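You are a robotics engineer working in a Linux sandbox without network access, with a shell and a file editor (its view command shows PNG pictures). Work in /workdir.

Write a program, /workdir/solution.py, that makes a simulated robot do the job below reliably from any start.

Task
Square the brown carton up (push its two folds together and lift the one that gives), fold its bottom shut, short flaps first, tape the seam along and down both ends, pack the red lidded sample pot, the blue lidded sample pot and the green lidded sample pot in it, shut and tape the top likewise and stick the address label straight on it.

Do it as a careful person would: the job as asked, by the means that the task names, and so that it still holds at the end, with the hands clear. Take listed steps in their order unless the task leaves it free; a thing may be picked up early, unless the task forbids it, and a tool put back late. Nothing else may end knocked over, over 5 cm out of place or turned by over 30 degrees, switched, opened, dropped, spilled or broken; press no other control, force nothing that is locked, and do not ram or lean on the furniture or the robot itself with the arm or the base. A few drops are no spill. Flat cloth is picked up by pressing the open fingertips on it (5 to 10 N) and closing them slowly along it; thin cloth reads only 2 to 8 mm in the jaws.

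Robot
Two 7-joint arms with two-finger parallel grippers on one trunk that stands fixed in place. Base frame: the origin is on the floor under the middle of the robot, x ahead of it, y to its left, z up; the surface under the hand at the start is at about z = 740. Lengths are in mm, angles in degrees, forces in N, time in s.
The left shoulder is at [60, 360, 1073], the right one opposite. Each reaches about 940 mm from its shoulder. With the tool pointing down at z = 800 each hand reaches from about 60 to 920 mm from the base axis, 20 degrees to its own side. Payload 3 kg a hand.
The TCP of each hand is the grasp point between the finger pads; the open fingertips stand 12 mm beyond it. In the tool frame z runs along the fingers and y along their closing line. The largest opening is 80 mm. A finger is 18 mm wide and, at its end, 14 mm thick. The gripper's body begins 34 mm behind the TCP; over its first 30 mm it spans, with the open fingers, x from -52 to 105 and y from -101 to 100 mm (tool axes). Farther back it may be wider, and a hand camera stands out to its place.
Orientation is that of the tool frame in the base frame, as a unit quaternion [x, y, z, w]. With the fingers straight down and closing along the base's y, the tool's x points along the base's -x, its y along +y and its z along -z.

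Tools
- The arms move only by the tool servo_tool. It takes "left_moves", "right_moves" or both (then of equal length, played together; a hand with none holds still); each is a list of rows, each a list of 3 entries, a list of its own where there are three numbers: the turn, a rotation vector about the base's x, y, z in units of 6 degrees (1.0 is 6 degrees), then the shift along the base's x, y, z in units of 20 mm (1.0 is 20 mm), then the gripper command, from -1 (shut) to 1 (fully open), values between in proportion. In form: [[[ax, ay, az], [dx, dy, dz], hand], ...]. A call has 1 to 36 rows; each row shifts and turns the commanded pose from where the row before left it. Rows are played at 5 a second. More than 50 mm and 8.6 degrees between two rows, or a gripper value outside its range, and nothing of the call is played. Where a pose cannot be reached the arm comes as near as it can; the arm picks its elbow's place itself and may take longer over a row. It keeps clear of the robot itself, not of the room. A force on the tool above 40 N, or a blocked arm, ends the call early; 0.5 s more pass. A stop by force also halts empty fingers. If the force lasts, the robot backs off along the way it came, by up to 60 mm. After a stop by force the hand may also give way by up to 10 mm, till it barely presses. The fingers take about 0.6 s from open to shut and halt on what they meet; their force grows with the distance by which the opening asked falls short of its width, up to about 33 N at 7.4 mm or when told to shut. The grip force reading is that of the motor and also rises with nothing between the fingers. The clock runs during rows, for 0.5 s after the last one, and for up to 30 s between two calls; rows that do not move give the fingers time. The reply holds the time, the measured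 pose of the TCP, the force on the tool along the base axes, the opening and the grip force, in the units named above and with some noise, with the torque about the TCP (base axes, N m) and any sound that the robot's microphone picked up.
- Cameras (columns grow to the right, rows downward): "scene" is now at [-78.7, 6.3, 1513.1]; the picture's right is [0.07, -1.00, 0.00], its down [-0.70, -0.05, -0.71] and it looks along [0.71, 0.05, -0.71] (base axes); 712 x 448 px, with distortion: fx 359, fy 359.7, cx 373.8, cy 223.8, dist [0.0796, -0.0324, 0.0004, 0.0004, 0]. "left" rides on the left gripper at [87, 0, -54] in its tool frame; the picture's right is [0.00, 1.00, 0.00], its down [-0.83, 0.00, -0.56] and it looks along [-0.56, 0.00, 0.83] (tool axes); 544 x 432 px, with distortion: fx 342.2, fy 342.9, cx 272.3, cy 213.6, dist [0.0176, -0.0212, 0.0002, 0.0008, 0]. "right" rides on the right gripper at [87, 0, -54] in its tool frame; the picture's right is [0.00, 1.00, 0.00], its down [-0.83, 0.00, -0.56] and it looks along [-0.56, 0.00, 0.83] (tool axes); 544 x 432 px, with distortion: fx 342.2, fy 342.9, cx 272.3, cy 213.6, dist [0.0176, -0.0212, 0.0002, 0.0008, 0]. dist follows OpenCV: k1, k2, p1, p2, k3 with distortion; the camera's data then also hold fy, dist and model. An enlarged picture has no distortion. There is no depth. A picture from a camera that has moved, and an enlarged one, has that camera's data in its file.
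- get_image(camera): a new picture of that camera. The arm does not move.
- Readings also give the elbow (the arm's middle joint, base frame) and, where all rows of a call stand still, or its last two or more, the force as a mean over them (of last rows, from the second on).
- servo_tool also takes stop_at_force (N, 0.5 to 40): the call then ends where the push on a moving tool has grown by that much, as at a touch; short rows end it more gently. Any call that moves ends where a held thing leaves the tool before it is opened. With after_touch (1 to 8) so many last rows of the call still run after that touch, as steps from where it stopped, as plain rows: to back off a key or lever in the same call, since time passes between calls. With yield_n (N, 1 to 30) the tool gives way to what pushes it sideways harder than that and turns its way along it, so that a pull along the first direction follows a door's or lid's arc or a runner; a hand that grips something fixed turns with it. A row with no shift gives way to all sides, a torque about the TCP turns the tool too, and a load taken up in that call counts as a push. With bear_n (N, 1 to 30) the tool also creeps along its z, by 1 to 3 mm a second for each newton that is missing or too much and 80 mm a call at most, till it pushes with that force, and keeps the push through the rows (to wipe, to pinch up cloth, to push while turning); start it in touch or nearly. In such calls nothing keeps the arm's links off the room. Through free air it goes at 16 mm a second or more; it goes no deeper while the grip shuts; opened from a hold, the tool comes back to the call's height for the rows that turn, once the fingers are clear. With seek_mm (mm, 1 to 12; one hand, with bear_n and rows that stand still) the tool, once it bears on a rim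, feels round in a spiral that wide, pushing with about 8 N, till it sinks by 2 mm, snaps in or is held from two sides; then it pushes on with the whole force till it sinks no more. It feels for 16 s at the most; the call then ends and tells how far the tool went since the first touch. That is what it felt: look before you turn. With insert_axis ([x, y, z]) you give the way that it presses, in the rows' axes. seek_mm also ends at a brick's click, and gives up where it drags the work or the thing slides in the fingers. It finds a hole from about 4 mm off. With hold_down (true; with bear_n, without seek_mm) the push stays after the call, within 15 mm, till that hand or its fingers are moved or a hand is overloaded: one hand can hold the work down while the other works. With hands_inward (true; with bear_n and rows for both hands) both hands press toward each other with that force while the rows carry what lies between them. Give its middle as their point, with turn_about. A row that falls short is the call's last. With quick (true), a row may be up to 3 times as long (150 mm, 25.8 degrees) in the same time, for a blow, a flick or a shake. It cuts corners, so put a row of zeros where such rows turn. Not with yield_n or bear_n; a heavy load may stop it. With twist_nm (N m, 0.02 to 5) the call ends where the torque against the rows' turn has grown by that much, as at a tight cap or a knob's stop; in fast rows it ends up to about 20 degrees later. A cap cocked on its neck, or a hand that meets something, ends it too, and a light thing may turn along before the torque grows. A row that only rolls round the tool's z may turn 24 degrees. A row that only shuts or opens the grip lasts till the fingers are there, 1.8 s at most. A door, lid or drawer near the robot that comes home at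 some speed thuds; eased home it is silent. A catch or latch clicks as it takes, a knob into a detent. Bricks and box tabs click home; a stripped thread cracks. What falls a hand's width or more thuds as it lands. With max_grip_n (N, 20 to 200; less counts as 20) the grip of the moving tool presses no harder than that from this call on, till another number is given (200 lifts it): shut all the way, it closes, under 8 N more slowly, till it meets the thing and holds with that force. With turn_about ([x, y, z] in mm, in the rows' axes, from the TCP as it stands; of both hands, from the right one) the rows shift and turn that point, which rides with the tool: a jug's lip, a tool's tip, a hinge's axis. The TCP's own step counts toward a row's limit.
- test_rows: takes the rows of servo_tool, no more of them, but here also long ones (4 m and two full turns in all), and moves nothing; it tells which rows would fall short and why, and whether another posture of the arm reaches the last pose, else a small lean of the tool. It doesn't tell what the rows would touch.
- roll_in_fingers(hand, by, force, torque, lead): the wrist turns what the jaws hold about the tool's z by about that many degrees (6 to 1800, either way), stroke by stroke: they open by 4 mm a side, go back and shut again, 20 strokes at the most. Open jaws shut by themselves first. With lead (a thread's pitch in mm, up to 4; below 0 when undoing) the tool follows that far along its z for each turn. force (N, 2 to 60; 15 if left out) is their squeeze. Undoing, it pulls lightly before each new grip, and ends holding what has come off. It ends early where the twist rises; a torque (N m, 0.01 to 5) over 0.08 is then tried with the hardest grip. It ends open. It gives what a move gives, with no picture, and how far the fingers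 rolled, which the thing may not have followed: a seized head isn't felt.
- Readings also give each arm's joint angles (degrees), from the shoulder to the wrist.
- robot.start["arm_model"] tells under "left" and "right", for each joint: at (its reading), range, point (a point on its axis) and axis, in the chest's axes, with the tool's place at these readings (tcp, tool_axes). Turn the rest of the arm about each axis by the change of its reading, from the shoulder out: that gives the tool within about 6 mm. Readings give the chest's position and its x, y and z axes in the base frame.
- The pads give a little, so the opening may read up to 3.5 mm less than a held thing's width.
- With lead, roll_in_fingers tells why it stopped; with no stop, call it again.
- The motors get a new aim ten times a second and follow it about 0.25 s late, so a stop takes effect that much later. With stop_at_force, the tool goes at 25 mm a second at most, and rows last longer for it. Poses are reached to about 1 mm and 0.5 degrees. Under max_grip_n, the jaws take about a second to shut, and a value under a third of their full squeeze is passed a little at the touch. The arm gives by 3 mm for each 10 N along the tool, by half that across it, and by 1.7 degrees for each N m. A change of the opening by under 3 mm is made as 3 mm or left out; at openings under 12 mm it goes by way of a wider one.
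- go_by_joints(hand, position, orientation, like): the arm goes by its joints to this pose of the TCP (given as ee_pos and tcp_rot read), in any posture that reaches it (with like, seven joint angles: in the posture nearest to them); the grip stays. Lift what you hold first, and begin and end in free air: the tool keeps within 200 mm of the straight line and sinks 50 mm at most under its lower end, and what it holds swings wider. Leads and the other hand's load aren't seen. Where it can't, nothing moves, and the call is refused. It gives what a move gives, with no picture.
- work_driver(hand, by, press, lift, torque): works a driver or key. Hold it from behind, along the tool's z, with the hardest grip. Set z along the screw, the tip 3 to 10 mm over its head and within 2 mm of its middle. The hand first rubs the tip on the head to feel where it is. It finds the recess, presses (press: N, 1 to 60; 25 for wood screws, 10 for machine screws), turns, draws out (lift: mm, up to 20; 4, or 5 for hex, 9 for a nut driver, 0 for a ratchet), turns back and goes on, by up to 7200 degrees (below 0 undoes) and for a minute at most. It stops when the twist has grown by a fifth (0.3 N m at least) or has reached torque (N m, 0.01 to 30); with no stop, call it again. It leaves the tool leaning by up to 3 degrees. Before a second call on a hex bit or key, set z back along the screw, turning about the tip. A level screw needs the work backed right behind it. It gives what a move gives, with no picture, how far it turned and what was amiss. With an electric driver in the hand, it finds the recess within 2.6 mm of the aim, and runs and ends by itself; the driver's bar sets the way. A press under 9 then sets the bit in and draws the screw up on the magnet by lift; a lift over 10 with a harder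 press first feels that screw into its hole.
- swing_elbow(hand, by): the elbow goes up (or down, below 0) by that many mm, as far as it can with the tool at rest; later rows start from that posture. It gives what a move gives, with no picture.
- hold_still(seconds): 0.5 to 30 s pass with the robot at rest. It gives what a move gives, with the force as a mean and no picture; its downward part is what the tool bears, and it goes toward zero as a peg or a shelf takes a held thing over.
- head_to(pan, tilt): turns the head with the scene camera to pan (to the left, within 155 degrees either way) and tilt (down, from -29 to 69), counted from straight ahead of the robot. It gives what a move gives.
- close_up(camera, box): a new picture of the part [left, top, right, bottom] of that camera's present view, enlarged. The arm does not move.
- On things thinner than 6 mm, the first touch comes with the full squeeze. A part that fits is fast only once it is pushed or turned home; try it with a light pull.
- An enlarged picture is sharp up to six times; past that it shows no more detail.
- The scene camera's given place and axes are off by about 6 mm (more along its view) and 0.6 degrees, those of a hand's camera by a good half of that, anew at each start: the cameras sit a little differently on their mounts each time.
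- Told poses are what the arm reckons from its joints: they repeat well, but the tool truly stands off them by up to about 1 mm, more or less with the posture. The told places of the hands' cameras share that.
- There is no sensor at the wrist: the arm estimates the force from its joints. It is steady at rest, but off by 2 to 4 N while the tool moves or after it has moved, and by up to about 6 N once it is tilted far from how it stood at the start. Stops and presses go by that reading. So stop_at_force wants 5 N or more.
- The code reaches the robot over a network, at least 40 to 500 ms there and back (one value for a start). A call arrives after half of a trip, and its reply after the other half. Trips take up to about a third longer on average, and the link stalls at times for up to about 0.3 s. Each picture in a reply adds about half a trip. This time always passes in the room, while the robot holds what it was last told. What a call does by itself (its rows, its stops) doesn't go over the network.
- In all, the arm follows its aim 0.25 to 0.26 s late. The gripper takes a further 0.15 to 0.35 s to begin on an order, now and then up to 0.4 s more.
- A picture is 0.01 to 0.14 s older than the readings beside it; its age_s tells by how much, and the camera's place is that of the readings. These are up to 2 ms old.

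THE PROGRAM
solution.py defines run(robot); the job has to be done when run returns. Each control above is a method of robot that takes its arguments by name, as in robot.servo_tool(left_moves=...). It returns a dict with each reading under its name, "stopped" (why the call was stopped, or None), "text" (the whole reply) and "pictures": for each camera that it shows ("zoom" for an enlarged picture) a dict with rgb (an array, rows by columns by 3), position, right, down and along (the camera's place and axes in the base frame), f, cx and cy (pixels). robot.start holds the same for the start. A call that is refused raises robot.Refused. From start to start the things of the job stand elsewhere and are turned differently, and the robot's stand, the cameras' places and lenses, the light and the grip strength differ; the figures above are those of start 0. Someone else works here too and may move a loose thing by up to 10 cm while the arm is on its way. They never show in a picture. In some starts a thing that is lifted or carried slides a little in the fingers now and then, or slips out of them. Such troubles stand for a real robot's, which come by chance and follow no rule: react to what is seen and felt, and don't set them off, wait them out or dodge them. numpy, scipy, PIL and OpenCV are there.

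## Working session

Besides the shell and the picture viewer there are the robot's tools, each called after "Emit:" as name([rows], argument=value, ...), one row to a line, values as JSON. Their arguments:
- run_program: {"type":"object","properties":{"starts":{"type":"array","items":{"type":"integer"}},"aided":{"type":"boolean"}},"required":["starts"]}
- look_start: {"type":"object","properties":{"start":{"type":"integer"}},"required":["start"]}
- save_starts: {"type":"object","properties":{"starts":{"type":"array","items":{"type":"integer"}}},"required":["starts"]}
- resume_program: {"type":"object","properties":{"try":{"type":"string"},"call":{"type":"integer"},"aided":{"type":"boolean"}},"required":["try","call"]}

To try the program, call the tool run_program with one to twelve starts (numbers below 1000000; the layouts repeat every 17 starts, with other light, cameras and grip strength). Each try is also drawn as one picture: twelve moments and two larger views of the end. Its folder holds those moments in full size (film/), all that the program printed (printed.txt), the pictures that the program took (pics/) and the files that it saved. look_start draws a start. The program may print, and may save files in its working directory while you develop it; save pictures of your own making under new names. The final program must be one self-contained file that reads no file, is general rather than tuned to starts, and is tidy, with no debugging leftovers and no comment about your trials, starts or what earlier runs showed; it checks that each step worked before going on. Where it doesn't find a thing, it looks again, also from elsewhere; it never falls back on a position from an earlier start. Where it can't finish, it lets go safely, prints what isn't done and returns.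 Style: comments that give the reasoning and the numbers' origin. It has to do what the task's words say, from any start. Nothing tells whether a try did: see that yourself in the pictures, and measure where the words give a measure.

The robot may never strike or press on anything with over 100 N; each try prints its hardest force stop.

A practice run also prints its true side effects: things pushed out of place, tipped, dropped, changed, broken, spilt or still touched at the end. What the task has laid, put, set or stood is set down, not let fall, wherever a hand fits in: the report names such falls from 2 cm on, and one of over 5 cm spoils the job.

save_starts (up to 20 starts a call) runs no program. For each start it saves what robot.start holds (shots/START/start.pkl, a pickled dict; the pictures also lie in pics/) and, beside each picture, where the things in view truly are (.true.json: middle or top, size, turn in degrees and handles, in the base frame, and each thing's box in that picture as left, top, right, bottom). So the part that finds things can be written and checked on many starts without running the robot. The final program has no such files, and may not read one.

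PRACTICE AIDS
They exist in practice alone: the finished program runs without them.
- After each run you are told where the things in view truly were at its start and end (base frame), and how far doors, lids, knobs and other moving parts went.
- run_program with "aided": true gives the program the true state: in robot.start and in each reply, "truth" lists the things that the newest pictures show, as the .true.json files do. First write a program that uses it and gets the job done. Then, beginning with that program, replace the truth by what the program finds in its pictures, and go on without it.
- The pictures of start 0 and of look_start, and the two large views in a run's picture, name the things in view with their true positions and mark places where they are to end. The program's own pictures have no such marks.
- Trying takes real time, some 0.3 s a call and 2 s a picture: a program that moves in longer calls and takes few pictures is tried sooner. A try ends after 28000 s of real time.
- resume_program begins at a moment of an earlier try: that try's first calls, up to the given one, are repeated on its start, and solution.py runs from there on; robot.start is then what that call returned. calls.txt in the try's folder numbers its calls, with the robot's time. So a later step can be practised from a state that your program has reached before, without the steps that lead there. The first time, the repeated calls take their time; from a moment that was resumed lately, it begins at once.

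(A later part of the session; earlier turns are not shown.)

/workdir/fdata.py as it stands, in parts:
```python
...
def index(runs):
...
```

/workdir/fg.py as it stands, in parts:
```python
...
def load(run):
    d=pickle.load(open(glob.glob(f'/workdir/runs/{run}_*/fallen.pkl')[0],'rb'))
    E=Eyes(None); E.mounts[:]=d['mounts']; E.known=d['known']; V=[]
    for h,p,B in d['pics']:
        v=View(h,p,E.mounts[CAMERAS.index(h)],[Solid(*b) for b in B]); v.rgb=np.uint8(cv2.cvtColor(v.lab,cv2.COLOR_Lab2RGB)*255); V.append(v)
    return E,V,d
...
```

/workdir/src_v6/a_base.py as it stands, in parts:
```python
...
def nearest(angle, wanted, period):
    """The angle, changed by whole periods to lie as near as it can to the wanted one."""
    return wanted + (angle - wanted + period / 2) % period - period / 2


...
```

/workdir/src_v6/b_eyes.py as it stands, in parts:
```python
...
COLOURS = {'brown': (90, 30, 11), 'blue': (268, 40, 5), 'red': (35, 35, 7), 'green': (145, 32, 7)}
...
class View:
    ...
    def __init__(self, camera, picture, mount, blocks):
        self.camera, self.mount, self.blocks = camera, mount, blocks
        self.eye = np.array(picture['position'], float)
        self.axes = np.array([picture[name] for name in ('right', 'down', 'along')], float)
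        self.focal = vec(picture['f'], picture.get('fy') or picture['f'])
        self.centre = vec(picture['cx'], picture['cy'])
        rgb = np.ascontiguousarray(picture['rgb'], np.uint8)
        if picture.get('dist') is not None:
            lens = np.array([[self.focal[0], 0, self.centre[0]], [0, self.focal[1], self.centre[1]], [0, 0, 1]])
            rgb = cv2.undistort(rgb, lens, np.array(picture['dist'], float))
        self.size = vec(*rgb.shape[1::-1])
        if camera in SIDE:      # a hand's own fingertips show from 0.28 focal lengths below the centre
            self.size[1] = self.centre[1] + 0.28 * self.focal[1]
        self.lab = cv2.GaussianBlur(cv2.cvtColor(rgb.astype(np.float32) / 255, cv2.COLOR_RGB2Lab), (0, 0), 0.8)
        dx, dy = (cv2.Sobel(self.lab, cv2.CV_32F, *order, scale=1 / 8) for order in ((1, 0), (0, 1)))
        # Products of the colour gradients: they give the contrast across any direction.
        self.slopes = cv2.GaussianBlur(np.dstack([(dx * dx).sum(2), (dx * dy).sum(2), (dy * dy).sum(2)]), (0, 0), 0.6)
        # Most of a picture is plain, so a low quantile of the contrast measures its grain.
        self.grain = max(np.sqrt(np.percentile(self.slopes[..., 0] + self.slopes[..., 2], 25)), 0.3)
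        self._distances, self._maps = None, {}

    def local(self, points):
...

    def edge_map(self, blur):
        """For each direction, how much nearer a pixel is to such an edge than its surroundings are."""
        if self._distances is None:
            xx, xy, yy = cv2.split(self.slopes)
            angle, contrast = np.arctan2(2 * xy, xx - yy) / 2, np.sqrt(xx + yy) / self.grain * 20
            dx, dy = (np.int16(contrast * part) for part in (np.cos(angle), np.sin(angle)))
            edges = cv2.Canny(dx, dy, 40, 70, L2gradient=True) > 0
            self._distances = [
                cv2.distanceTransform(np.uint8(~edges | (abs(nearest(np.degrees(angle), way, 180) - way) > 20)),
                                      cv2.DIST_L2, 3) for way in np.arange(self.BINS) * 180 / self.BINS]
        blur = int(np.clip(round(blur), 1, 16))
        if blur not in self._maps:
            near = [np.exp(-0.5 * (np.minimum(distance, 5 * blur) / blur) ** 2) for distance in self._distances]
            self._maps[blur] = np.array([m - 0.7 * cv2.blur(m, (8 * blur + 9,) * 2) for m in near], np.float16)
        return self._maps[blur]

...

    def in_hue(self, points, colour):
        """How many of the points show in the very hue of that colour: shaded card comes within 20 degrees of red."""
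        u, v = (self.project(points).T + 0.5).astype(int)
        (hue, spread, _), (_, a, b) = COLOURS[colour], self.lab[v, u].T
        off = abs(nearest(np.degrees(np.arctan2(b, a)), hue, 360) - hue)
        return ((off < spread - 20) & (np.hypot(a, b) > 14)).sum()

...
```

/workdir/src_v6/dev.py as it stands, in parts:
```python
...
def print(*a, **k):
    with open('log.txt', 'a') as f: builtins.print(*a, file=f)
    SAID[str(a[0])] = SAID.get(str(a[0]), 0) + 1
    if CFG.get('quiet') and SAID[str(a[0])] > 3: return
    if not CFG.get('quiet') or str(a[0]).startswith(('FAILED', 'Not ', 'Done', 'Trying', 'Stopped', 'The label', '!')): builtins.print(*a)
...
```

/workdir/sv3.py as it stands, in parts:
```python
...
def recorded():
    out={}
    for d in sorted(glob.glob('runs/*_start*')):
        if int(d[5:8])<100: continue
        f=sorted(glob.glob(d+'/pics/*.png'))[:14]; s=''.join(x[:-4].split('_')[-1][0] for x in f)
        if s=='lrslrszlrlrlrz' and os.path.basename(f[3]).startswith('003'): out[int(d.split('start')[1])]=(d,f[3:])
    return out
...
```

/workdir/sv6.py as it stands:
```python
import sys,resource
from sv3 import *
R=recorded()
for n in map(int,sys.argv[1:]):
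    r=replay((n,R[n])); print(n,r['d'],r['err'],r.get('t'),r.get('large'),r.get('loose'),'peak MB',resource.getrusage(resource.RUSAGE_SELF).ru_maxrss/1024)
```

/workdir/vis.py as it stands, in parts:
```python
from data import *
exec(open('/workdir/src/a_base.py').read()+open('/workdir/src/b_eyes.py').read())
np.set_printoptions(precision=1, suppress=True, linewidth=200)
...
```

View /workdir/v/m.png

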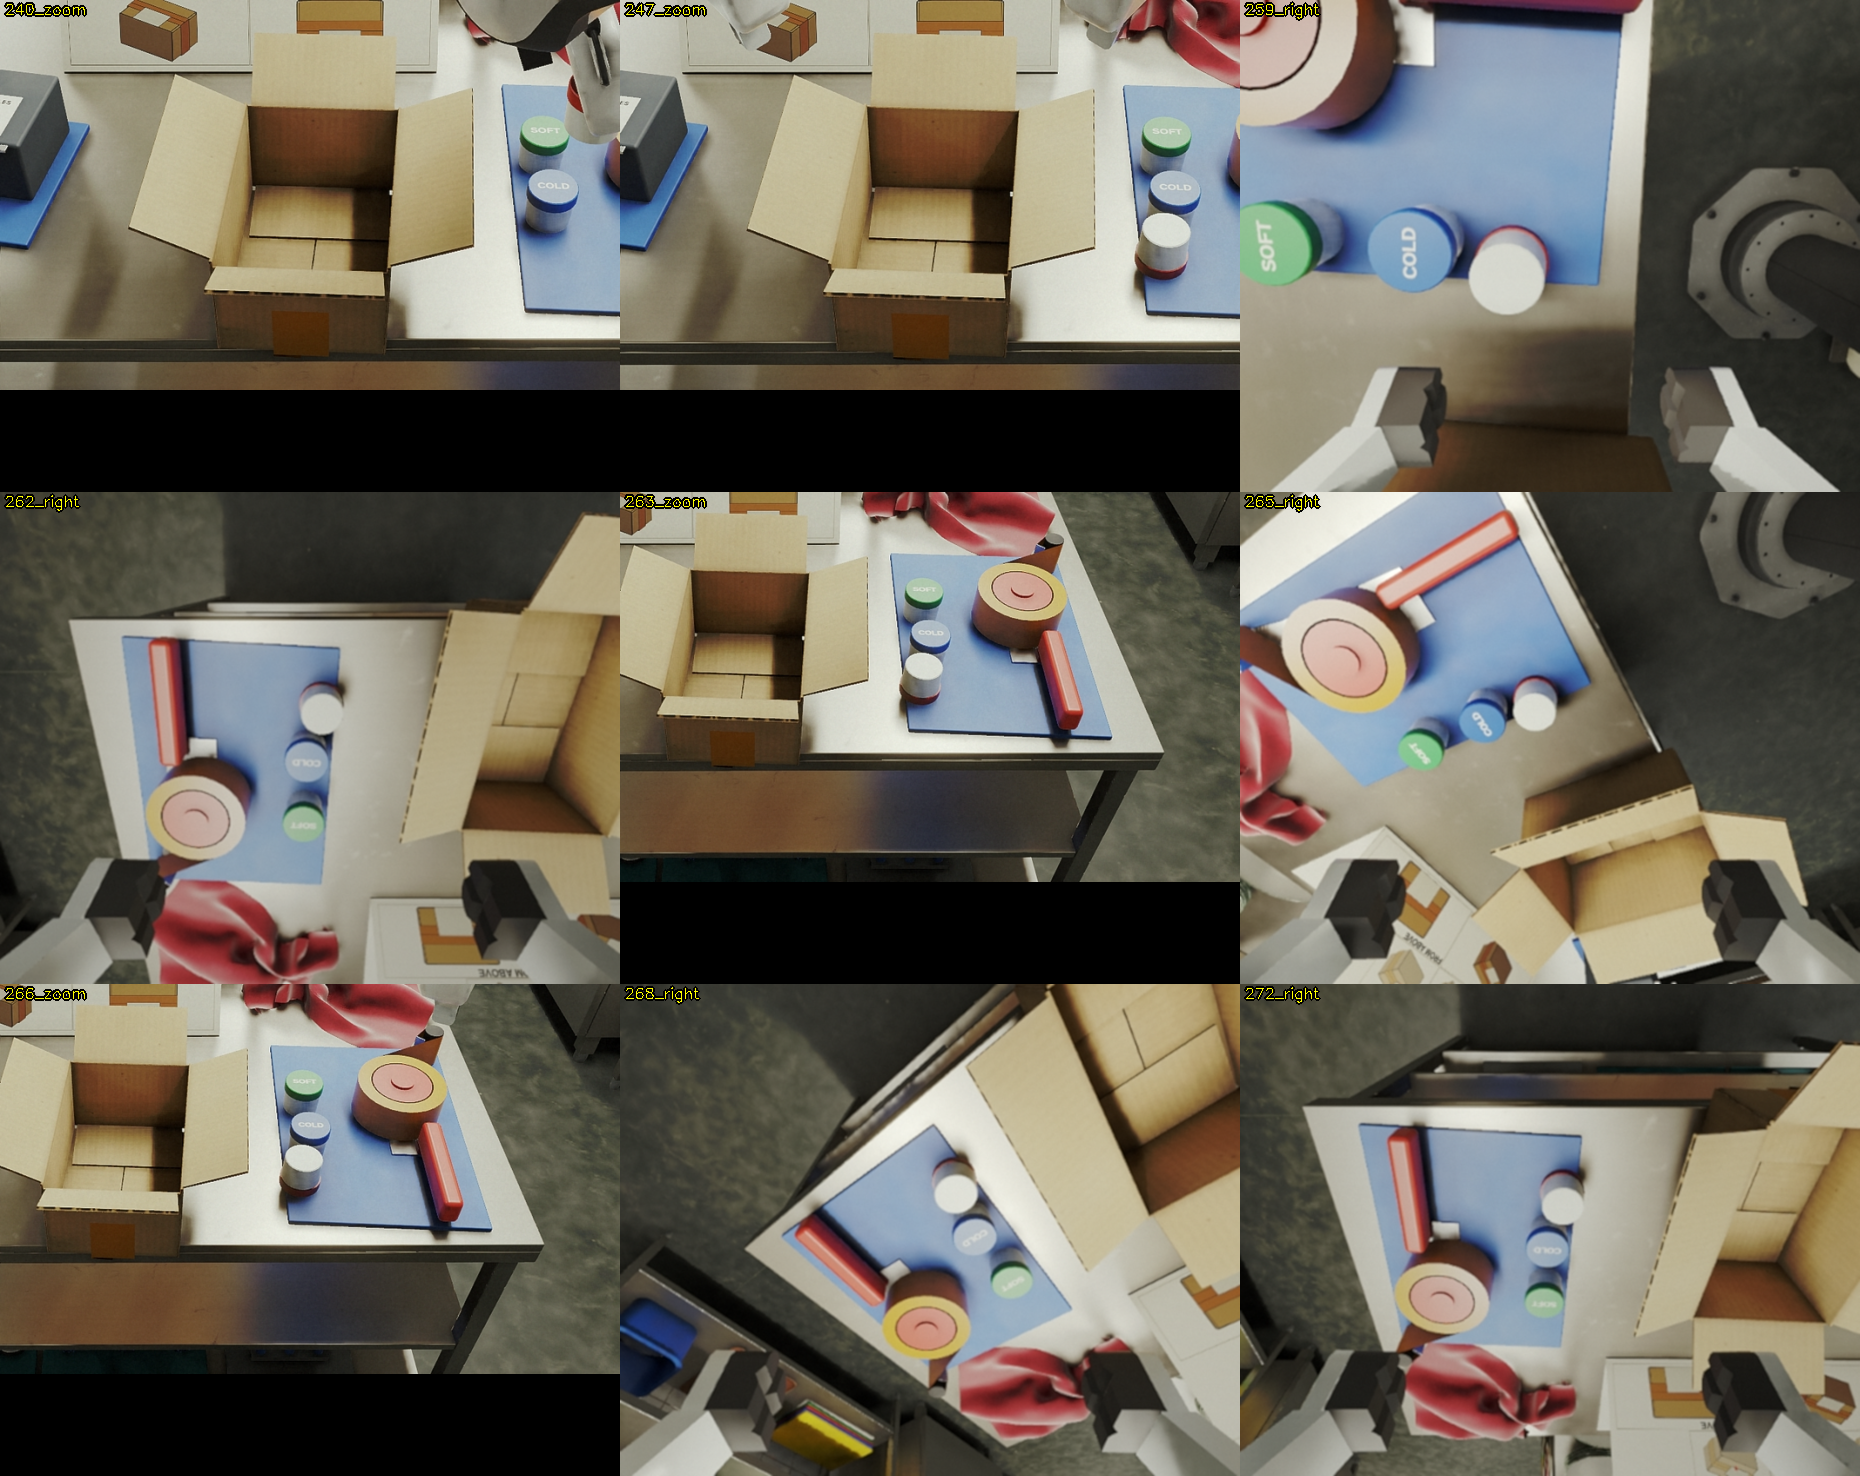

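```bash
cd /workdir; cat src/a_base.py; cat src/dev.py | head -120; cat mk; cat exp_fall.py; echo ----; cat exp_head.py
```

```text
"""Squares a flat carton, tapes its bottom, packs three pots, tapes its top and labels it.

Lengths are in mm, angles in degrees, forces in N.
"""
from collections import namedtuple
from contextlib import suppress
from dataclasses import dataclass, replace
from itertools import product

import cv2
import numpy as np
from scipy.spatial.transform import Rotation

X, Y, Z = np.eye(3)
SIDE = {'left': 1, 'right': -1}      # sign of y on each hand's own side

TABLE = 740.0
BOARD_TOP = TABLE + 8

# The carton, as measured: inside length and width, card thickness, flap height, and the distance
# of the flaps' creases from the middle of the walls (the short flaps fold in under the long ones).
LENGTH, WIDTH, CARD, FLAP = 200.0, 140.0, 3.5, 70.0
LONG_CREASE, SHORT_CREASE = 55.5, 51.75
HALF_L, HALF_W = (LENGTH + CARD) / 2, (WIDTH + CARD) / 2      # from the axis to the creases
CREASE_Z = {'flaps': TABLE + 71 + 2 * LONG_CREASE, 'bottom': TABLE + CARD / 2 + 2 * LONG_CREASE}
FLAT_LEFT, FLAT_RIGHT = -101.0, 241.0     # the flat carton's folds, from the middle of its lower wall

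POT_RADIUS, POT_HEIGHT = 24.0, 43.0
HANDLE_HEIGHT = 29.0                      # of the middle of the tape gun's handle where it lies
FEEDER_TOP = BOARD_TOP + 75
LABEL_LENGTH, LABEL_WIDTH, TAPE_WIDTH = 100.0, 76.0, 48.0

# The gripper: the fingertips stand TIP beyond the TCP and are 2 * FINGER wide and THICK thick.
TIP, FINGER, THICK = 12.5, 9.0, 14.0
CAMERA_AT = np.array([87.0, 0, -54])
STIFFNESS = 2.1         # N a millimetre, of a hand and the carton that it presses on


class Failed(Exception):
    """A step did not go as planned."""


class OutOfReach(Failed):
    """A joint came to its end on the way."""


def require(condition, trouble):
    if not condition:
        raise Failed(trouble)


# ---------------------------------------------------------------------------------------- geometry

def vec(*values):
    return np.array(values, float)


def unit(v):
    return np.asarray(v, float) / np.linalg.norm(v)


def cosd(angle):
    return np.cos(np.radians(angle))


def sind(angle):
    return np.sin(np.radians(angle))


def rot(axis, angle):
    return Rotation.from_rotvec(np.radians(angle) * axis).as_matrix()


def turn_of(R):
    """Rotation vector in degrees."""
    return np.degrees(Rotation.from_matrix(R).as_rotvec())


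def nearest(angle, wanted, period):
    """The angle, changed by whole periods to lie as near as it can to the wanted one."""
    return wanted + (angle - wanted + period / 2) % period - period / 2


def steps(first, last, step):
    return np.linspace(first, last, max(2, int(np.ceil(abs(last - first) / step)) + 1))


def down(camera):
    """Fingers straight down, with the hand camera (the tool's x) on the given level side."""
    return np.column_stack([camera, np.cross(-Z, camera), -Z])


def leaning(side, angle, camera):
    """As down(), with the wrist leaning to the left (side 1) or right (side -1)."""
    return rot(X, -side * angle) @ down(camera)


DOWN = down(-X)

# A waypoint of the TCP; what is left out stays as it was.
Pose = namedtuple('Pose', 'p R gap', defaults=(None, None, None))


class Frame:
    """Axes that stand on the table, turned by yaw about the vertical."""

    def __init__(self, origin, yaw):
        self.origin, self.R = np.asarray(origin, float), rot(Z, yaw)

    def point(self, x, y, z):
        return self.origin + self.R @ vec(x, y, z)

    def local(self, point):
        return self.R.T @ (point - self.origin)

    def tips(self, at, R, gap, x=0.0, y=0.0):
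        """The pose that brings the point (x, y) of the fingertips' plane to a place in this frame."""
        R = self.R @ R
        return Pose(self.point(*at) - R @ vec(x, y, TIP), R, gap)


def shifted(pose, by):
    return pose._replace(p=pose.p + by)


# -------------------------------------------------------------------------------------------- arms

class Arms:
    """Moves the hands through waypoints and keeps track of what they were last told."""

    def __init__(self, robot):
        self.robot = robot
        self.read = robot.start
        self.sounds = []
        self.aim = {hand: Pose(self.place(hand), self.attitude(hand), 80.0) for hand in SIDE}

    def place(self, hand):
        return np.array(self.read[hand + '_ee_pos'], float)

    def attitude(self, hand):
        return Rotation.from_quat(self.read[hand + '_tcp_rot']).as_matrix()

    def force(self, hand):
        return np.array(self.read[hand + '_force'], float)

    def torque(self, hand):
        return np.array(self.read[hand + '_wrist_torque'], float)

    def gap(self, hand):
        return self.read[hand + '_finger_gap']

    def call(self, tool, **arguments):
        self.read = getattr(self.robot, tool)(**arguments)
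        for line in self.read['text'].split('\n'):
            if line.startswith('heard:'):
                self.sounds += [sound.strip() for sound in line[6:].split(',')]
        return self.read

    def adopt(self, hand):
        """Takes the measured pose for the commanded one, as the robot does after a stop."""
        self.aim[hand] = Pose(self.place(hand), self.attitude(hand), self.aim[hand].gap)

    def reached(self, hand, pose, first, last):
        """How far the hand has come on a path: the value for which pose(value) is nearest to it."""
        return min(steps(first, last, 1), key=lambda value: np.linalg.norm(pose(value).p - self.place(hand)))

    def go_by_joints(self, hand, pose, like):
        """Takes the hand through free air to a pose, in the posture nearest to the given joint angles."""
        reply = self.call('go_by_joints', hand=hand, position=pose.p.tolist(), like=list(like),
                          orientation=Rotation.from_matrix(pose.R).as_quat().tolist())
        self.aim[hand] = pose._replace(gap=self.aim[hand].gap)
        if np.linalg.norm(self.place(hand) - pose.p) > 2.5:
            self.adopt(hand)
        require(not reply['stopped'], reply['stopped'])

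    def unwind(self, hand, limit):
        """Near the shoulder, the arm's first and third joints wind up against each other till one of
        them is at its end. Past the limit they are turned back, which needs free air round the hand."""
        joints = self.read[hand + '_joint angles']
        if max(abs(joints[0]), abs(joints[2])) > limit:
            self.go_by_joints(hand, self.aim[hand], [0, 0, 0, joints[3], 0, 60, joints[6]])

    def move(self, step=40, turn=8, may_stop=False, **arguments):
        """Plays left= and/or right= (a Pose or a list of them) in rows of at most step mm and turn
        degrees. Returns whether the robot stopped early, which is an error unless may_stop is set."""
        paths = {hand: arguments.pop(hand) for hand in SIDE if hand in arguments}
        paths = {hand: [path] if isinstance(path, Pose) else path for hand, path in paths.items()}
        aim, rows = dict(self.aim), {hand: [] for hand in paths}
        for index in range(max(map(len, paths.values()))):
            goals = {}
            for hand, path in paths.items():
                given = path[index] if index < len(path) else Pose()
                goals[hand] = Pose(*(old if new is None else new for old, new in zip(aim[hand], given)))
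            count = max(self._rows_needed(aim[hand], goals[hand], step, turn) for hand in paths)
            for hand in paths:
                rows[hand] += self._rows(aim[hand], goals[hand], count)
            aim.update(goals)
        for first in range(0, max(map(len, rows.values())), 36):
            batch = {hand + '_moves': rows[hand][first:first + 36] for hand in paths}
            reply = self.call('servo_tool', **batch, **arguments)
            short = 'short by' in reply['text']
            if reply['stopped'] or short:
                self.aim = aim
                for hand in SIDE if reply['stopped'] else paths:      # a stop also slackens the other hand
                    self.adopt(hand)
                if not reply['stopped']:
                    raise OutOfReach('a pose was out of reach')
                require(may_stop, reply['stopped'])
                return True
        self.aim = aim
        return False

    def both(self, pose, values, **arguments):
        """Moves both hands through pose(side, value) for each of the values."""
        paths = {hand: [pose(side, *np.atleast_1d(value)) for value in values] for hand, side in SIDE.items()}
        return self.move(**paths, **arguments)

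    def nudge(self, hand, by, **arguments):
        return self.move(**{hand: shifted(self.aim[hand], by)}, **arguments)

    @staticmethod
    def _rows_needed(start, goal, step, turn):
        angle = np.linalg.norm(turn_of(goal.R @ DOWN.T) - turn_of(start.R @ DOWN.T))
        return max(1, int(np.ceil(max(np.linalg.norm(goal.p - start.p) / step, angle / turn) - 1e-6)))

    @staticmethod
    def _rows(start, goal, count):
        # Attitudes are blended as turns away from DOWN, so the wrist always rolls through the middle
        # of its range and never the other way round into its stop.
        turns = np.linspace(turn_of(start.R @ DOWN.T), turn_of(goal.R @ DOWN.T), count + 1)
        attitudes = Rotation.from_rotvec(np.radians(turns))
        turns = np.degrees((attitudes[1:] * attitudes[:-1].inv()).as_rotvec())
        shift = (goal.p - start.p) / count
        return [[(turn / 6).tolist(), (shift / 20).tolist(), goal.gap / 40 - 1] for turn in turns]


# ======================= development harness =======================
import pickle, os, json, traceback, copy, dataclasses
np.set_printoptions(precision=1, suppress=True, linewidth=200)
CFG = json.load(open('/workdir/cfg.json'))
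import builtins, warnings
warnings.simplefilter('ignore'); SAID = {}
def print(*a, **k):
    with open('log.txt', 'a') as f: builtins.print(*a, file=f)
    SAID[str(a[0])] = SAID.get(str(a[0]), 0) + 1
    if CFG.get('quiet') and SAID[str(a[0])] > 3: return
    if not CFG.get('quiet') or str(a[0]).startswith(('FAILED', 'Not ', 'Done', 'Trying', 'Stopped', 'The label', '!')): builtins.print(*a)
ORDER = []
class Proxy:
    def __init__(s, robot, n):
        s.r, s.n, s.start, s.T, s.shots, s.Refused = robot, n, robot.start, {}, [], robot.Refused; s.last = robot.start
    def __getattr__(s, name):
        if name.startswith('__'): raise AttributeError(name)
        f = getattr(s.r, name)
        def call(**k):
            n = int(CFG.get('trace', 0)); keys = [a for a in k if a.endswith('_moves')]
            if not n or name != 'servo_tool': return call1(**k)
            line = [x.lineno for x in traceback.extract_stack() if x.name not in ('move', 'both', 'call', 'nudge', 'roll', '_', '<lambda>')][-1]
            if not CFG.get('l0', 0) <= line <= CFG.get('l1', 1e9): return call1(**k)
            said = []
            for i in range(0, len(k[keys[0]]), n):
                r = call1(**{a: (v[i:i + n] if a in keys else v) for a, v in k.items()})
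                ang = ''
                if CFG.get('pics'):
                    s.T = {}; s.close_up(camera='scene', box=[280, 130, 520, 280])
                    ang = ' '.join('%s=%.0f' % (''.join(w[0] for w in a.split()), x['now']) for a, x in sorted(s.T.items()) if 'now' in x and (abs(x['now']) > 2.5) and a != 'back wall') + ' ' + str([s.T.get('brown carton', {}).get(a) for a in ('centre', 'yaw', 'tilt')])
                print('    @%d.%d' % (line, i + n), *['%s%s F%s' % (h[0], np.round(r[h + '_ee_pos']).astype(int), np.round(r[h + '_force']).astype(int)) for h in SIDE], r['right_finger_gap'], ang, r['right_wrist_torque'][1], *[l[7:] for l in r['text'].split('\n') if l.startswith('heard:')])
                if JOB[0] and r is not None: said += [l for l in r['text'].split('\n') if l.startswith('heard:')]
                if r['stopped'] or 'short by' in r['text']: break
            r = dict(r); r['text'] = '\n'.join([l for l in r['text'].split('\n') if not l.startswith('heard:')] + said)
            return r
        def call1(**k):
            r = f(**k); s.n += 1
            where = [(x.name, x.lineno) for x in traceback.extract_stack() if x.name not in ('move', 'both', 'call', 'call1', 'nudge', 'roll', '_', '<lambda>')][-1]
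            if r.get('stopped') and not k.get('stop_at_force') == 6: print('! STOP', s.n, where, r['stopped'][:70], *[r[h + x] for h in SIDE for x in ('_ee_pos', '_force', '_wrist_torque', '_joint angles', '_elbow')])
            if 'short by' in r['text']: print('! SHORT', s.n, where, [l[-120:] for l in r['text'].split('\n') if 'short by' in l], r['left_joint angles'], r['right_joint angles'])
            if name == 'go_by_joints': print('   joints', k['hand'], s.last[k['hand'] + '_joint angles'], '->', r[k['hand'] + '_joint angles'], 'off', np.array(r[k['hand'] + '_ee_pos']) - k['position'], '%.1fs' % (r['time'] - s.last['time']), r['text'][:150].replace('\n', '|') if CFG.get('joints') else '')
            for l in r['text'].split('\n'):
                if l.startswith('heard:') and set(l[6:].replace(',', ' ').split()) - {'rip'}: print('!   heard' if 'thud' in l or 'crack' in l else '   heard', s.n, where, l[6:])
            if 'left_force' in r:
                s.last = r
                for h in SIDE:
                    j = r[h + '_joint angles']
                    if CFG.get('jl') and h == 'left' and name in ('servo_tool', 'go_by_joints') and j != s.__dict__.get('jl') and ('left_moves' in k or 'like' in k): s.__dict__['jl'] = j; print('   J', where[1], np.round(j).astype(int).tolist())
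                    if max(abs(j[0]), abs(j[2]), abs(j[4])) > 155 or abs(j[1]) > 93 or j[5] < -25 or not -200 < j[6] < 114: print('   near limit', where, h, j)
            if r.get('truth'):
                t = r['truth']; t = t['things'] if isinstance(t, dict) else t
                s.T.update({x['name'].replace('brown carton ', ''): x for x in t})
            for cam in r.get('pictures') or {}: s.shots.append(len(ORDER)); ORDER.append(cam); pickle.dump(ORDER, open('order.pkl', 'wb'))
            if 'left_force' in r:
                for h in SIDE: s.fmax[h] = max(s.fmax[h], np.linalg.norm(r[h + '_force']))
                if CFG.get('forces') and name == 'servo_tool' and CFG.get('l0', 0) <= where[1] <= CFG.get('l1', 1e9) and max(np.linalg.norm(r[h + '_force']) for h in SIDE) > CFG['forces']: print('    F', where, r['left_force'], r['right_force'], r['right_finger_gap'], np.round(r['right_ee_pos']), [l for l in r['text'].split('\n') if l.startswith('heard')], r['right_wrist_torque'], *([r['right_joint angles'], r['left_joint angles'], r['left_ee_pos'], r['left_wrist_torque']] if CFG.get('joints') else ()))
                if CFG.get('shots') and name == 'servo_tool' and CFG.get('l0', 0) <= where[1] <= CFG.get('l1', 1e9):
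                    c = JOB[0].eyes.scene.project(JOB[0].top_frame().point(CFG.get('sx', -110), 0, -10)); w = CFG['shots']
                    s.T = {}; s.close_up(camera='scene', box=[int(c[0] - w), int(c[1] - w * .75), int(c[0] + w), int(c[1] + w * .75)])
                    g = s.T.get('red tape gun')
                    if g: print('      gun', JOB[0].top_frame().local(vec(*g['centre'])), JOB[0].top_frame().local(vec(*g['handles'][0])), {k: v for k, v in g.items() if k not in ('centre', 'handles', 'name', 'box', 'size')})
            return r
        return call
def true_carton(T, guess):
    c = T['brown carton']
    if guess.rests_on == 'side':
        w = T.get('left wall') or T.get('right wall')
        yaw = c['yaw']
        if 'left wall' in T and 'right wall' in T:
            d = vec(*T['right wall']['centre']) - T['left wall']['centre']; yaw = np.degrees(np.arctan2(d[1], d[0]))
        return Carton(c['centre'][0], c['centre'][1], yaw, 'side', w['now'] if w else 180 - T['back wall']['now'])
    def pairs(a, b):
        out = [(vec(*T[a + ' %s flap' % e]['pivot']), vec(*T[b + ' %s flap' % e]['pivot'])) for e in ('top', 'bottom') if a + ' %s flap' % e in T and b + ' %s flap' % e in T]
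        wa = 'brown carton' if a == 'front' else a + ' wall'
        if wa in T and b + ' wall' in T: out.append((vec(*T[wa]['centre']), vec(*T[b + ' wall']['centre'])))
        return np.array(out).reshape(-1, 2, 3)
    L, W = pairs('left', 'right'), pairs('front', 'back')
    if guess.rests_on == 'end':
        m = (vec(*c['centre']) + T['back wall']['centre']) / 2 if 'back wall' in T else (vec(*T['left wall']['centre']) + T['right wall']['centre']) / 2
        ax = [T[k]['axis'] for k in T if k.startswith(('left ', 'right ')) and 'flap' in k][0]
        return Carton(m[0], m[1], nearest(np.degrees(np.arctan2(ax[1], ax[0])) - 90, 0, 180), 'end', **ALL_SHUT)
    m = np.concatenate([L, W]).mean((0, 1))
    ang = lambda d: np.degrees(np.arctan2(d[1], d[0]))
    yaw = nearest(ang((L[:, 1] - L[:, 0]).mean(0)), guess.yaw, 180) if len(L) else guess.yaw
    shear = nearest(ang((W[:, 1] - W[:, 0]).mean(0)) - yaw, 90, 180) if len(W) else guess.shear
    fl = [getattr(guess, n) for n in FLAPS]; R = rot(Z, yaw)
    for k, t in T.items():
        if 'flap' in k and t['pivot'][2] > 830:
            d = R.T @ (vec(*t['pivot']) - m)
            fl[(0 if d[0] > 0 else 1) if abs(d[0]) > abs(d[1]) else (2 if d[1] > 0 else 3)] = t['now']
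    return Carton(m[0], m[1], yaw, guess.rests_on, shear, *fl)
def true_of(t, T):
    try:
        if isinstance(t, Carton): return true_carton(T, t)
        if isinstance(t, Gun): g = T['red tape gun']; return Gun(*g['handles'][0][:2], g['yaw'])
        if isinstance(t, Pot): return replace(t, x=T[t.colour + ' lidded sample pot']['centre'][0], y=T[t.colour + ' lidded sample pot']['centre'][1])
        if isinstance(t, (Label, Feeder)): l = T['address label']; return replace(t, x=l['centre'][0], y=l['centre'][1], yaw=nearest(l['yaw'] + 90, t.yaw, 180))
    except Exception: return None
def show(t):
    if t is None: return 'None'
    names = ('x', 'y', 'yaw') + ((('shear',) + (FLAPS if t.rests_on in CREASE_Z else ())) if isinstance(t, Carton) else ())
    s = '%s %s' % (getattr(t, 'rests_on', getattr(t, 'name', 'held')), np.array([getattr(t, n) for n in names]))
    u = true_of(t, JOB[0].arms.robot.T)
    if u:
        e = np.array([getattr(t, n) - getattr(u, n) for n in names]); s += ' err %s' % e
        if abs(e[:4]).max() > 6 or abs(e).max() > 12: s += ' <<<'
    return ' '.join(s.split())
GUN = [0]; LOOKS = []; STAGE = ['']; JOB = [None]
def wrap(cls, name):
    def deco(f):
        old = getattr(cls, name); setattr(cls, name, lambda s, *a, **k: f(old, s, *a, **k))
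    return deco
def caller(): return [x.name for x in traceback.extract_stack() if x.name not in ('<lambda>', '_', 'caller', 'take')][-3:]
@wrap(Eyes, 'take')
def _(old, s, *a, **k):
    r = s.arms.robot; r.shots = []; who = caller()
    if not (who[-1] in ('look', 'survey') and LOOKS and LOOKS[-1]['n'] >= r.n - 1 and LOOKS[-1]['who'] == who): r.T = {}
    v = old(s, *a, **k)
    LOOKS.append(dict(kind=k.pop('kind', who[-1]), who=who, n=r.n, stage=STAGE[0], read={k: v for k, v in s.arms.read.items() if k not in ('pictures', 'truth', 'arm_model')}, shots=r.shots, T=copy.deepcopy(r.T), mounts=s.mounts.copy(), known=s.known.copy(), carton=JOB[0].carton and JOB[0].carton.__dict__, expected=JOB[0].expected and JOB[0].expected.__dict__))
#!/bin/bash
# mk [truth] [stop=N] [from RUN STAGE] | final
cd /workdir
python3 - "$@" <<'P'
import sys,json,glob,pickle
a=sys.argv[1:]; cfg={}
src=''.join(open('src/'+f).read() for f in ('a_base.py','b_eyes.py','c_job.py'))
SNAPS={"grip), self.return_gun":'gun lifted',"before = replace(self.gun, hand=self.arms.aim['right'])":'gun aside','top |= roll((87, 8, -15), (30, 8, -10))':'gun mid','Pose(R=frame.R @ tilted @ R)])':'pot held'}
if 'final' not in a:
    for k,v in SNAPS.items(): assert src.count(k)==1,k; src=src.replace(k,k+'; self.snap(%r)'%v)
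    src+=open('src/dev.py').read()
for i,x in enumerate(a):
    if x in('truth','joints','quiet'): cfg[x]=1
    if '=' in x: k,v=x.split('='); cfg[k]=float(v)
    if x=='from':
        r=(a[i+1]+':*').split(':'); d=glob.glob('runs/%03d_start%s'%(int(r[0]),r[1]))[0]; cfg['state']='/workdir/%s/state%02d.pkl'%(d,int(a[i+2]))
        print('resume',d[5:],'call',pickle.load(open(cfg['state'],'rb'))['n'])
json.dump(cfg,open('cfg.json','w')); open('solution.py','w').write(src); compile(src,'s','exec')
P
# Lets the gun slide out on purpose, to practise fetching it.
FELL = [0]
def slip(s):
    a = s.arms; FELL[0] += 1; s.fell_at = a.place('right')
    a.call('servo_tool', right_moves=[[[0, 0, 0], [0, 0, 0], CFG.get('open', 25) / 40 - 1]] * 6)
    a.call('servo_tool', right_moves=[[[0, 0, 0], [0, 0, 0], -1]] * 4); a.adopt('right')
    print('! let fall', s.fell_at, a.gap('right'), a.sounds)
    raise Failed('let fall')
@wrap(Job, 'lay_strip')
def _(old, s, *a):
    if CFG.get('fall') == 1 and FELL[0] < CFG.get('times', 1):
        s.arms.move(right=[s.gun_pose(126, 30, -5), shifted(s.gun_pose(126, -42, -5), vec(0, CFG.get('dy', 0), 0))], step=20, turn=4); slip(s)
    o = old(s, *a)
    if CFG.get('fall') == 2 and FELL[0] < CFG.get('times', 1):
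        s.strip_laid = o; s.inspect_gun(); slip(s)
    return o
@wrap(Job, 'seal')
def _(old, s):
    if FELL[0] and CFG.get('collect'):
        t, out = vec(*s.fell_at[:2], 830), []
        for heading, tilt in ((55, 40), (95, 38), (25, 25)):
            s.arms.move(**{h: view_pose(t, -heading * SIDE[h], tilt, 400) for h in (SIDE if heading > 30 else ['right'])}) if heading > 30 else (s.park('left'), s.arms.move(right=view_pose(t, heading, tilt, 400)))
            for h in SIDE if heading > 30 else ['right']:
                p = s.arms.robot.get_image(camera=h)['pictures'][h]; out.append((h, p, s.eyes.view(h, p).blocks))
        s.park()
        sc = s.eyes.scene; c, half = sc.project(t), 260 * sc.focal / sc.local(t)[2] * (1, 0.75)
        p = s.arms.robot.close_up(camera='scene', box=np.clip([c - half, c + half], 0, sc.size).astype(int).ravel().tolist())['pictures']['zoom']; out.append(('scene', p, s.eyes.view('scene', p).blocks))
        pickle.dump(dict(pics=[(h, p, [tuple(b) for b in B]) for h, p, B in out], mounts=s.eyes.mounts, known=s.eyes.known, at=s.fell_at, carton=s.carton.__dict__, T=s.arms.robot.T), open('fallen.pkl', 'wb'))
        print('! gun', s.arms.robot.T.get('red tape gun')); raise KeyError('collected')
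    return old(s)
----
def setup(self, carton=(604.5, -17.3, -1.8), gun=(-0.6, 2.4, 1.7)):
    arms = self.arms
    arms.aim = {h: Pose(arms.place(h), arms.attitude(h), 0.0 if h == 'right' else 50.0) for h in SIDE}
    self.carton = replace(self.carton, x=carton[0], y=carton[1], yaw=carton[2], **ALL_SHUT)
    self.gun = Held(*gun, self.loose['tape gun'], None)
    def roll(*points, step=5, say=''):
        arms.sounds.clear()
        arms.move(right=[self.gun_pose(*point) for point in points], step=step, turn=4)
        if say: print('E', say, points[-1], arms.force('right'), arms.torque('right')[1], arms.gap('right'), *arms.sounds)
        return list(arms.sounds)
    return roll
def gun_pose(self, x, z, lean, yaw=0.0, y=0.0):
    frame = self.top_frame()
    gun = frame.R @ rot(Z, yaw) @ rot(-Y, lean) @ np.column_stack([-Z, X, -Y])
    return self.gun.correct(Pose(frame.point(x, y, z + CARD / 2) - gun @ ROLLER, gun @ DOWN))
Job.gun_pose = gun_pose
```

```bash
cd /workdir; sed -n 120,191p src/dev.py | cut -c1-260; python3 - <<'EOF'
import re
p='src/b_eyes.py'; s=open(p).read()
old=s[s.index("    def edge_map(self, blur):"):s.index("    def in_hue(self, points, colour):")]
new='''    @cached_property
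    def edge_distances(self):
        """For each direction, how far a pixel is from the nearest such edge."""
        xx, xy, yy = cv2.split(self.slopes)
        angle, contrast = np.arctan2(2 * xy, xx - yy) / 2, np.sqrt(xx + yy) / self.grain * 20
        dx, dy = (np.int16(contrast * part) for part in (np.cos(angle), np.sin(angle)))
        edges = cv2.Canny(dx, dy, 40, 70, L2gradient=True) > 0
        others = (~edges | (abs(nearest(np.degrees(angle), way, 180) - way) > 20)
                  for way in np.arange(self.BINS) * 180 / self.BINS)
        return [np.float16(cv2.distanceTransform(np.uint8(other), cv2.DIST_L2, 3)) for other in others]

    def edge_map(self, blur):
        """For each direction, how much nearer a pixel is to such an edge than its surroundings are."""
        return self._edge_map(int(np.clip(round(blur), 1, 16)))

    @lru_cache(maxsize=8)       # a map takes about 4 MB, so only the latest ones are kept
    def _edge_map(self, blur):
        near = (np.exp(-0.5 * (np.minimum(np.float32(d), 5 * blur) / blur) ** 2) for d in self.edge_distances)
        return np.array([np.float16(m - 0.7 * cv2.blur(m, (8 * blur + 9,) * 2)) for m in near])

    @lru_cache(maxsize=8)
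    def colour_map(self, colour):
        """From 0 to 1, how much each pixel has that colour."""
        light, a, b = cv2.split(self.lab)
        chroma = np.hypot(a, b)
        if colour == 'white':
            return np.clip((light - 50) / 15, 0, 1) * np.clip((16 - chroma) / 6, 0, 1)
        hue, spread, least = COLOURS[colour]
        off = abs(nearest(np.degrees(np.arctan2(b, a)), hue, 360) - hue)
        return np.clip((spread - off) / 10, 0, 1) * np.clip((chroma - least) / 6, 0, 1)

'''
s=s.replace(old,new).replace("        self._distances, self._maps = None, {}\n","")
open(p,'w').write(s)
p='src/a_base.py'; s=open(p).read()
s=s.replace("from itertools import product","from functools import cached_property, lru_cache\nfrom itertools import product")
open(p,'w').write(s)
EOF
python3 sv6.py 118; python3 -c "
import resource,cv2,numpy
from scipy.spatial.transform import Rotation
print(resource.getrusage(resource.RUSAGE_SELF).ru_maxrss/1024)"; python3 -c "
import resource
from sv3 import *
R=recorded()
print(resource.getrusage(resource.RUSAGE_SELF).ru_maxrss/1024)"
```

```text
    LOOKS.append(dict(kind=k.pop('kind', who[-1]), who=who, n=r.n, stage=STAGE[0], read={k: v for k, v in s.arms.read.items() if k not in ('pictures', 'truth', 'arm_model')}, shots=r.shots, T=copy.deepcopy(r.T), mounts=s.mounts.copy(), known=s.known.copy(), ca
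    pickle.dump(LOOKS, open('looks.pkl', 'wb')); return v
@wrap(Eyes, 'refine')
def _(old, s, *a, **k):
    o = old(s, *a, **k); s.shares = o[1]; s.seen = o[0]; return o
@wrap(Eyes, 'find')
def _(old, s, guesses, views, reach=36, turn=12, fixed=()):
    o = old(s, guesses, views, reach, turn, fixed); t = s.seen[0]
    if not o or not isinstance(t, Carton): print('   find' if o else '! not found', caller()[-1], show(t), 'q %.2f best %.2f' % (s.shares[0], max(fitness(t.solids(), [v], 3, fixed)[0, 0] for v in views)))
    return o
@wrap(Eyes, 'still_there')
def _(old, s, *a, **k):
    o = old(s, *a, **k); print('   still' if o else '! gone', show(s.seen[0]), 'q %.2f d %.1f' % (s.shares[0], s.seen[0].apart(a[0]))); return o
@wrap(Eyes, 'in_hand')
def _(old, s, *a, **k):
    o = old(s, *a, **k)
    if o and isinstance(o.thing, Gun): o = replace(o, x=o.x + CFG.get('gunx', 0))
    print('   in hand' if o else '! not in hand', show(o or s.seen[0]), 'q %.2f' % s.shares[0]); return o
@wrap(Job, 'inspect_gun')
def _(old, s):
    o = old(s); print('!   roller moved' if o > 7 else '    roller moved', '%.1f' % o); return o
@wrap(Job, 'look')
def _(old, s, *a, **k):
    o = old(s, *a, **k); t = show(o); print('!  look' if '<<<' in t else '   look', caller()[-1], t, 'q %.2f' % s.eyes.shares[0]); return o
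def snap(job, kind):
    a = job.arms; job.eyes.take(['right']); LOOKS[-1]['kind'] = kind
    T = a.robot.T; R, p = a.attitude('right'), a.place('right')
    if kind.startswith('gun') and 'red tape gun' in T:
        g = T['red tape gun']; h, c = R.T @ (vec(*g['handles'][0]) - p), R.T @ (vec(*g['centre']) - p); d = h - c; yaw = -np.degrees(np.arctan2(d[2], d[0])); t = h - rot(Y, yaw) @ vec(GUN_GRIP, 0, -2); v = vec(t[0], t[2], yaw)
        ch = abs(v - GUN[0]).max() if kind != 'gun lifted' else abs(v).max() - 1; GUN[0] = v
        print('!   slid' if ch > 2.2 or abs(h[1]) > 3 else '   ', kind, v, 'y %.0f' % h[1], a.gap('right'), 'FL', a.force('left'), T.get('brown carton', {}).get('centre'))
    if kind.startswith('pot'):
        for n, t in T.items():
            if 'pot' in n and t['centre'][2] > 880: v = R.T @ (vec(*t['centre']) - p); print('!   slid' if abs(v - (-6.5, 0, 22)).max() > 4 else '   ', kind, v, t.get('tilt'), a.gap('right'))
Job.snap = snap
@wrap(Arms, 'move')
def _(old, s, *a, **k):
    o = old(s, *a, **k)
    lines = [x.lineno for x in traceback.extract_stack()]
    for key in [k for k in CFG if k.startswith('fail')]:
        if CFG[key] in lines: CFG[key] = -1; raise Failed('injected ' + key)
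    return o
def pack_(x):
    if dataclasses.is_dataclass(x): return ('thing', type(x).__name__, x.__dict__)
    return {k: pack_(v) for k, v in x.items()} if isinstance(x, dict) else x
def unpack_(x):
    if isinstance(x, tuple) and x and isinstance(x[0], str) and x[0] == 'thing': return globals()[x[1]](**x[2])
    return {k: unpack_(v) for k, v in x.items()} if isinstance(x, dict) else x
if CFG.get('exp'): exec(open('/workdir/exp.py').read())
def run(robot):
    st = pickle.load(open(CFG['state'], 'rb')) if CFG.get('state') else None
    p = Proxy(robot, st['n'] if st else 0); p.fmax = {h: 0 for h in SIDE}
    if st and 'left_ee_pos' not in p.start: p.start = st['read']
    job = JOB[0] = Job(p)
    if st:
        job.arms.aim = {h: Pose(*v) for h, v in st['aim'].items()}
        job.__dict__.update(unpack_(st['job'])); job.eyes.mounts[:], job.eyes.known = st['eyes']
    for i, (name, step) in enumerate(job.plan()):
        if st and i < st['i']: continue
        if i >= CFG.get('stop', 99): return
        if i:
            d = pack_({k: v for k, v in job.__dict__.items() if k not in ('arms', 'eyes', 'release', 'gun')})
            pickle.dump(dict(i=i, n=p.n, job=d, aim={h: tuple(v) for h, v in job.arms.aim.items()}, read={k: v for k, v in job.arms.read.items() if k not in ('pictures', 'truth')},
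                             eyes=(job.eyes.mounts, job.eyes.known)), open('state%02d.pkl' % i, 'wb'))
        STAGE[0] = name; p.fmax = {h: 0 for h in SIDE}
        print('%d %s [call %d t%.0f]' % (i, name, p.n, job.arms.read.get('time', 0)))
        try: job.attempt(step, int(CFG.get('tries', 3)))
        except Exception as e:
            print('FAILED', i, traceback.format_exc(limit=-3)[-900:] if not isinstance(e, Failed) else (e, [f.lineno for f in traceback.extract_tb(e.__traceback__)][1:]))
            p.get_image(camera='scene'); p.close_up(camera='scene', box=[280, 110, 520, 290]); return
        print('   fmax %.0f %.0f' % tuple(p.fmax.values()), job.arms.sounds or ''); job.arms.sounds.clear()
    print('Done.')
118 runs/142_start118 None 15.276453748000002 [(np.float64(692.1351067139335), np.float64(72.76397525733788), np.float64(-87.26981973506516)), (np.float64(698.7314186502678), np.float64(-324.9029666880588), np.float64(0.4123629307441749)), (np.float64(683.9415774660899), np.float64(305.8265103932532), np.float64(-9.878641225508941))] {'tape gun': (np.float64(598.6660058595515), np.float64(-382.8612465024181), np.float64(0.36883450546469315)), 'red pot': (np.float64(572.9049481021432), np.float64(-241.62384255386672), 0.0), 'blue pot': (np.float64(652.8603815133597), np.float64(-240.65315356797524), 0.0), 'green pot': (np.float64(732.6534424346049), np.float64(-240.13664149592924), 0.0)} peak MB 297.4609375
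:	  687932 kB
77.09765625
84.14453125
```

```bash
cd /workdir; python3 - <<'EOF'
import pickle,glob,numpy as np
st=pickle.load(open(sorted(glob.glob('shots/*/start.pkl'))[0],'rb'))
print([j['range'] for j in st['arm_model']['right']['joints']] if 'joints' in st['arm_model']['right'] else st['arm_model']['right'])
for f in ('/tmp/new.pkl','/tmp/a.pkl','/tmp/v6.pkl'):
    try: R=pickle.load(open(f,'rb'))
    except Exception as e: continue
    P={}
    for r in R:
        if 'loose' not in r: continue
        bx,by,bw=r['large'][1]; c,s=np.cos(np.radians(bw)),np.sin(np.radians(bw))
        for k,(x,y,_) in r['loose'].items(): P.setdefault(k,[]).append((c*(x-bx)+s*(y-by),-s*(x-bx)+c*(y-by)))
        P.setdefault('board',[]).append((bx,by,bw))
    print(f,len(R))
    for k,v in P.items(): print(k,np.min(v,0).round(),np.max(v,0).round())
EOF
ls runs/*/state09.pkl | tail -40 | tr '\n' ' '; cat data.py | head -40; cat vis.py | head -30
```

```text
{'at': [1.08, 1.19, 0.95, 119.5, -0.01, 59.24, 1.95], 'range': [[-164.0, 164.0], [-99.0, 99.0], [-164.0, 164.0], [6.0, 174.0], [-164.0, 164.0], [-33.0, 179.0], [-209.0, 119.0]], 'point': [[60.0, -360.0, 0.0], [60.0, -360.0, 0.0], [66.6, -359.9, 315.9], [149.0, -357.0, 314.2], [521.1, -343.7, 189.2], [521.1, -343.7, 189.2], [609.2, -340.6, 82.3]], 'axis': [[0.0, 0.0, 1.0], [-0.0188, 0.9998, 0.0], [0.0208, 0.0004, 0.9998], [-0.0355, 0.9994, 0.0003], [0.8594, 0.0307, -0.5104], [-0.0356, 0.9994, 0.0002], [0.0011, 0.0002, -1.0]], 'slides': [False, False, False, False, False, False, False], 'tcp': [609.3, -340.5, -17.7], 'tool_axes': [[-1.0, -0.0016, -0.0011], [-0.0016, 1.0, 0.0002], [0.0011, 0.0002, -1.0]]}
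/tmp/new.pkl 94
tape gun [-102.  -58.] [-100.  -56.]
red pot [-126.   84.] [-124.   85.]
blue pot [-46.  84.] [-44.  85.]
green pot [33. 84.] [35. 85.]
board [ 695. -339.   -6.] [ 710. -213.    5.]
/tmp/a.pkl 6
tape gun [-101.  -57.] [-100.  -57.]
red pot [-126.   85.] [-125.   85.]
blue pot [-46.  85.] [-45.  85.]
green pot [33. 84.] [35. 85.]
board [ 698. -323.   -3.] [ 706. -308.    3.]
runs/068_start12/state09.pkl runs/083_start14/state09.pkl runs/083_start15/state09.pkl runs/083_start16/state09.pkl runs/083_start3/state09.pkl runs/083_start6/state09.pkl runs/095_start17/state09.pkl runs/095_start19/state09.pkl runs/095_start21/state09.pkl runs/095_start22/state09.pkl runs/095_start24/state09.pkl runs/100_start20/state09.pkl runs/100_start21/state09.pkl runs/100_start23/state09.pkl runs/100_start25/state09.pkl runs/100_start26/state09.pkl runs/101_start27/state09.pkl runs/101_start28/state09.pkl runs/101_start29/state09.pkl runs/101_start30/state09.pkl runs/101_start31/state09.pkl runs/110_start18/state09.pkl runs/110_start27/state09.pkl runs/110_start29/state09.pkl runs/110_start30/state09.pkl runs/110_start32/state09.pkl runs/110_start33/state09.pkl runs/117_start32/state09.pkl runs/117_start34/state09.pkl runs/117_start35/state09.pkl runs/117_start39/state09.pkl runs/117_start41/state09.pkl runs/118_start18/state09.pkl runs/118_start29/state09.pkl runs/118_start36/state09.pkl runs/118_start37/state09.pkl runs/118_start38/state09.pkl runs/119_start38/state09.pkl runs/131_start36/state09.pkl runs/141_start110/state09.pkl import pickle,glob,os,json,cv2,numpy as np
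def loadpic(f):
    p={k:(np.array(v) if isinstance(v,list) else v) for k,v in json.load(open(f[:-4]+'.json')).items()}
    p['rgb']=cv2.imread(f)[...,::-1].copy(); p['file']=f; return p
def looks(run):
    d='/workdir/runs/'+run; order=pickle.load(open(d+'/order.pkl','rb')); L=pickle.load(open(d+'/looks.pkl','rb'))
    fs=sorted(glob.glob(d+'/pics/*.png'),key=lambda f:int(os.path.basename(f).split('_')[0])); fs=fs[len(fs)-len(order):]
    assert [os.path.basename(f)[:-4].split('_')[1] for f in fs]==order,(run,len(fs),len(order))
    for l in L: l['files']={order[i]:fs[i] for i in l['shots']}; l['run']=run
    return L
from data import *
exec(open('/workdir/src/a_base.py').read()+open('/workdir/src/b_eyes.py').read())
np.set_printoptions(precision=1, suppress=True, linewidth=200)
def views(E,l,cams=('left','right','zoom')):
    E.arms=Arms.__new__(Arms); E.arms.read=l['read']; o=[]
    for c in cams:
        if c in l['files']:
            p=loadpic(l['files'][c]); v=E.view('scene' if c=='zoom' else c,p); v.rgb=cv2.cvtColor(v.lab,cv2.COLOR_Lab2RGB); v.rgb=np.uint8(v.rgb*255); o.append(v)
    return o
def tcarton(t):
    if 'flaps' not in t: return Carton(**t)
    f=(90,)*4 if t['rests_on']=='end' else t['flaps']
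    return Carton(t['x'],t['y'],t['yaw'],t['rests_on'],t['shear'],*f)
def tthings(T):
    o={}
    if 'sample board' in T: b=T['sample board']; o['board']=Board(*b['centre'][:2],b['yaw']+90)
    if 'address label' in T: b=T['address label']; o['label']=Feeder(*b['centre'][:2],b['yaw']+90)
    if 'red tape gun' in T: b=T['red tape gun']; o['gun']=Gun(*b['handles'][0][:2],b['yaw'])
    for c in('red','blue','green'):
        if c+' lidded sample pot' in T: o[c]=Pot(*T[c+' lidded sample pot']['centre'][:2],0,c)
    return o
def draw(v,things,k=2,crop=True,sp=2.5):
    im=cv2.resize(v.rgb[...,::-1],None,fx=k,fy=k,interpolation=cv2.INTER_CUBIC); al=[]
    S=sum([t.solids() for t in things],[])
    for t in things:
        s=t.solids(); p,w=Marks(s,sp).on(s); p=p[v.shows(p,S)]; px=v.project(p); px=px[v.inside(px)]; al.append(px)
        for u in (px+.5)*k-.5: cv2.circle(im,(int(u[0]*8),int(u[1]*8)),5,(255,0,255),-1,cv2.LINE_AA,3)
    al=np.concatenate(al)
    if crop and len(al): a=np.maximum(al.min(0)-12,0).astype(int)*k; b=(al.max(0)+12).astype(int)*k; im=im[a[1]:b[1],a[0]:b[0]]
    return im
```

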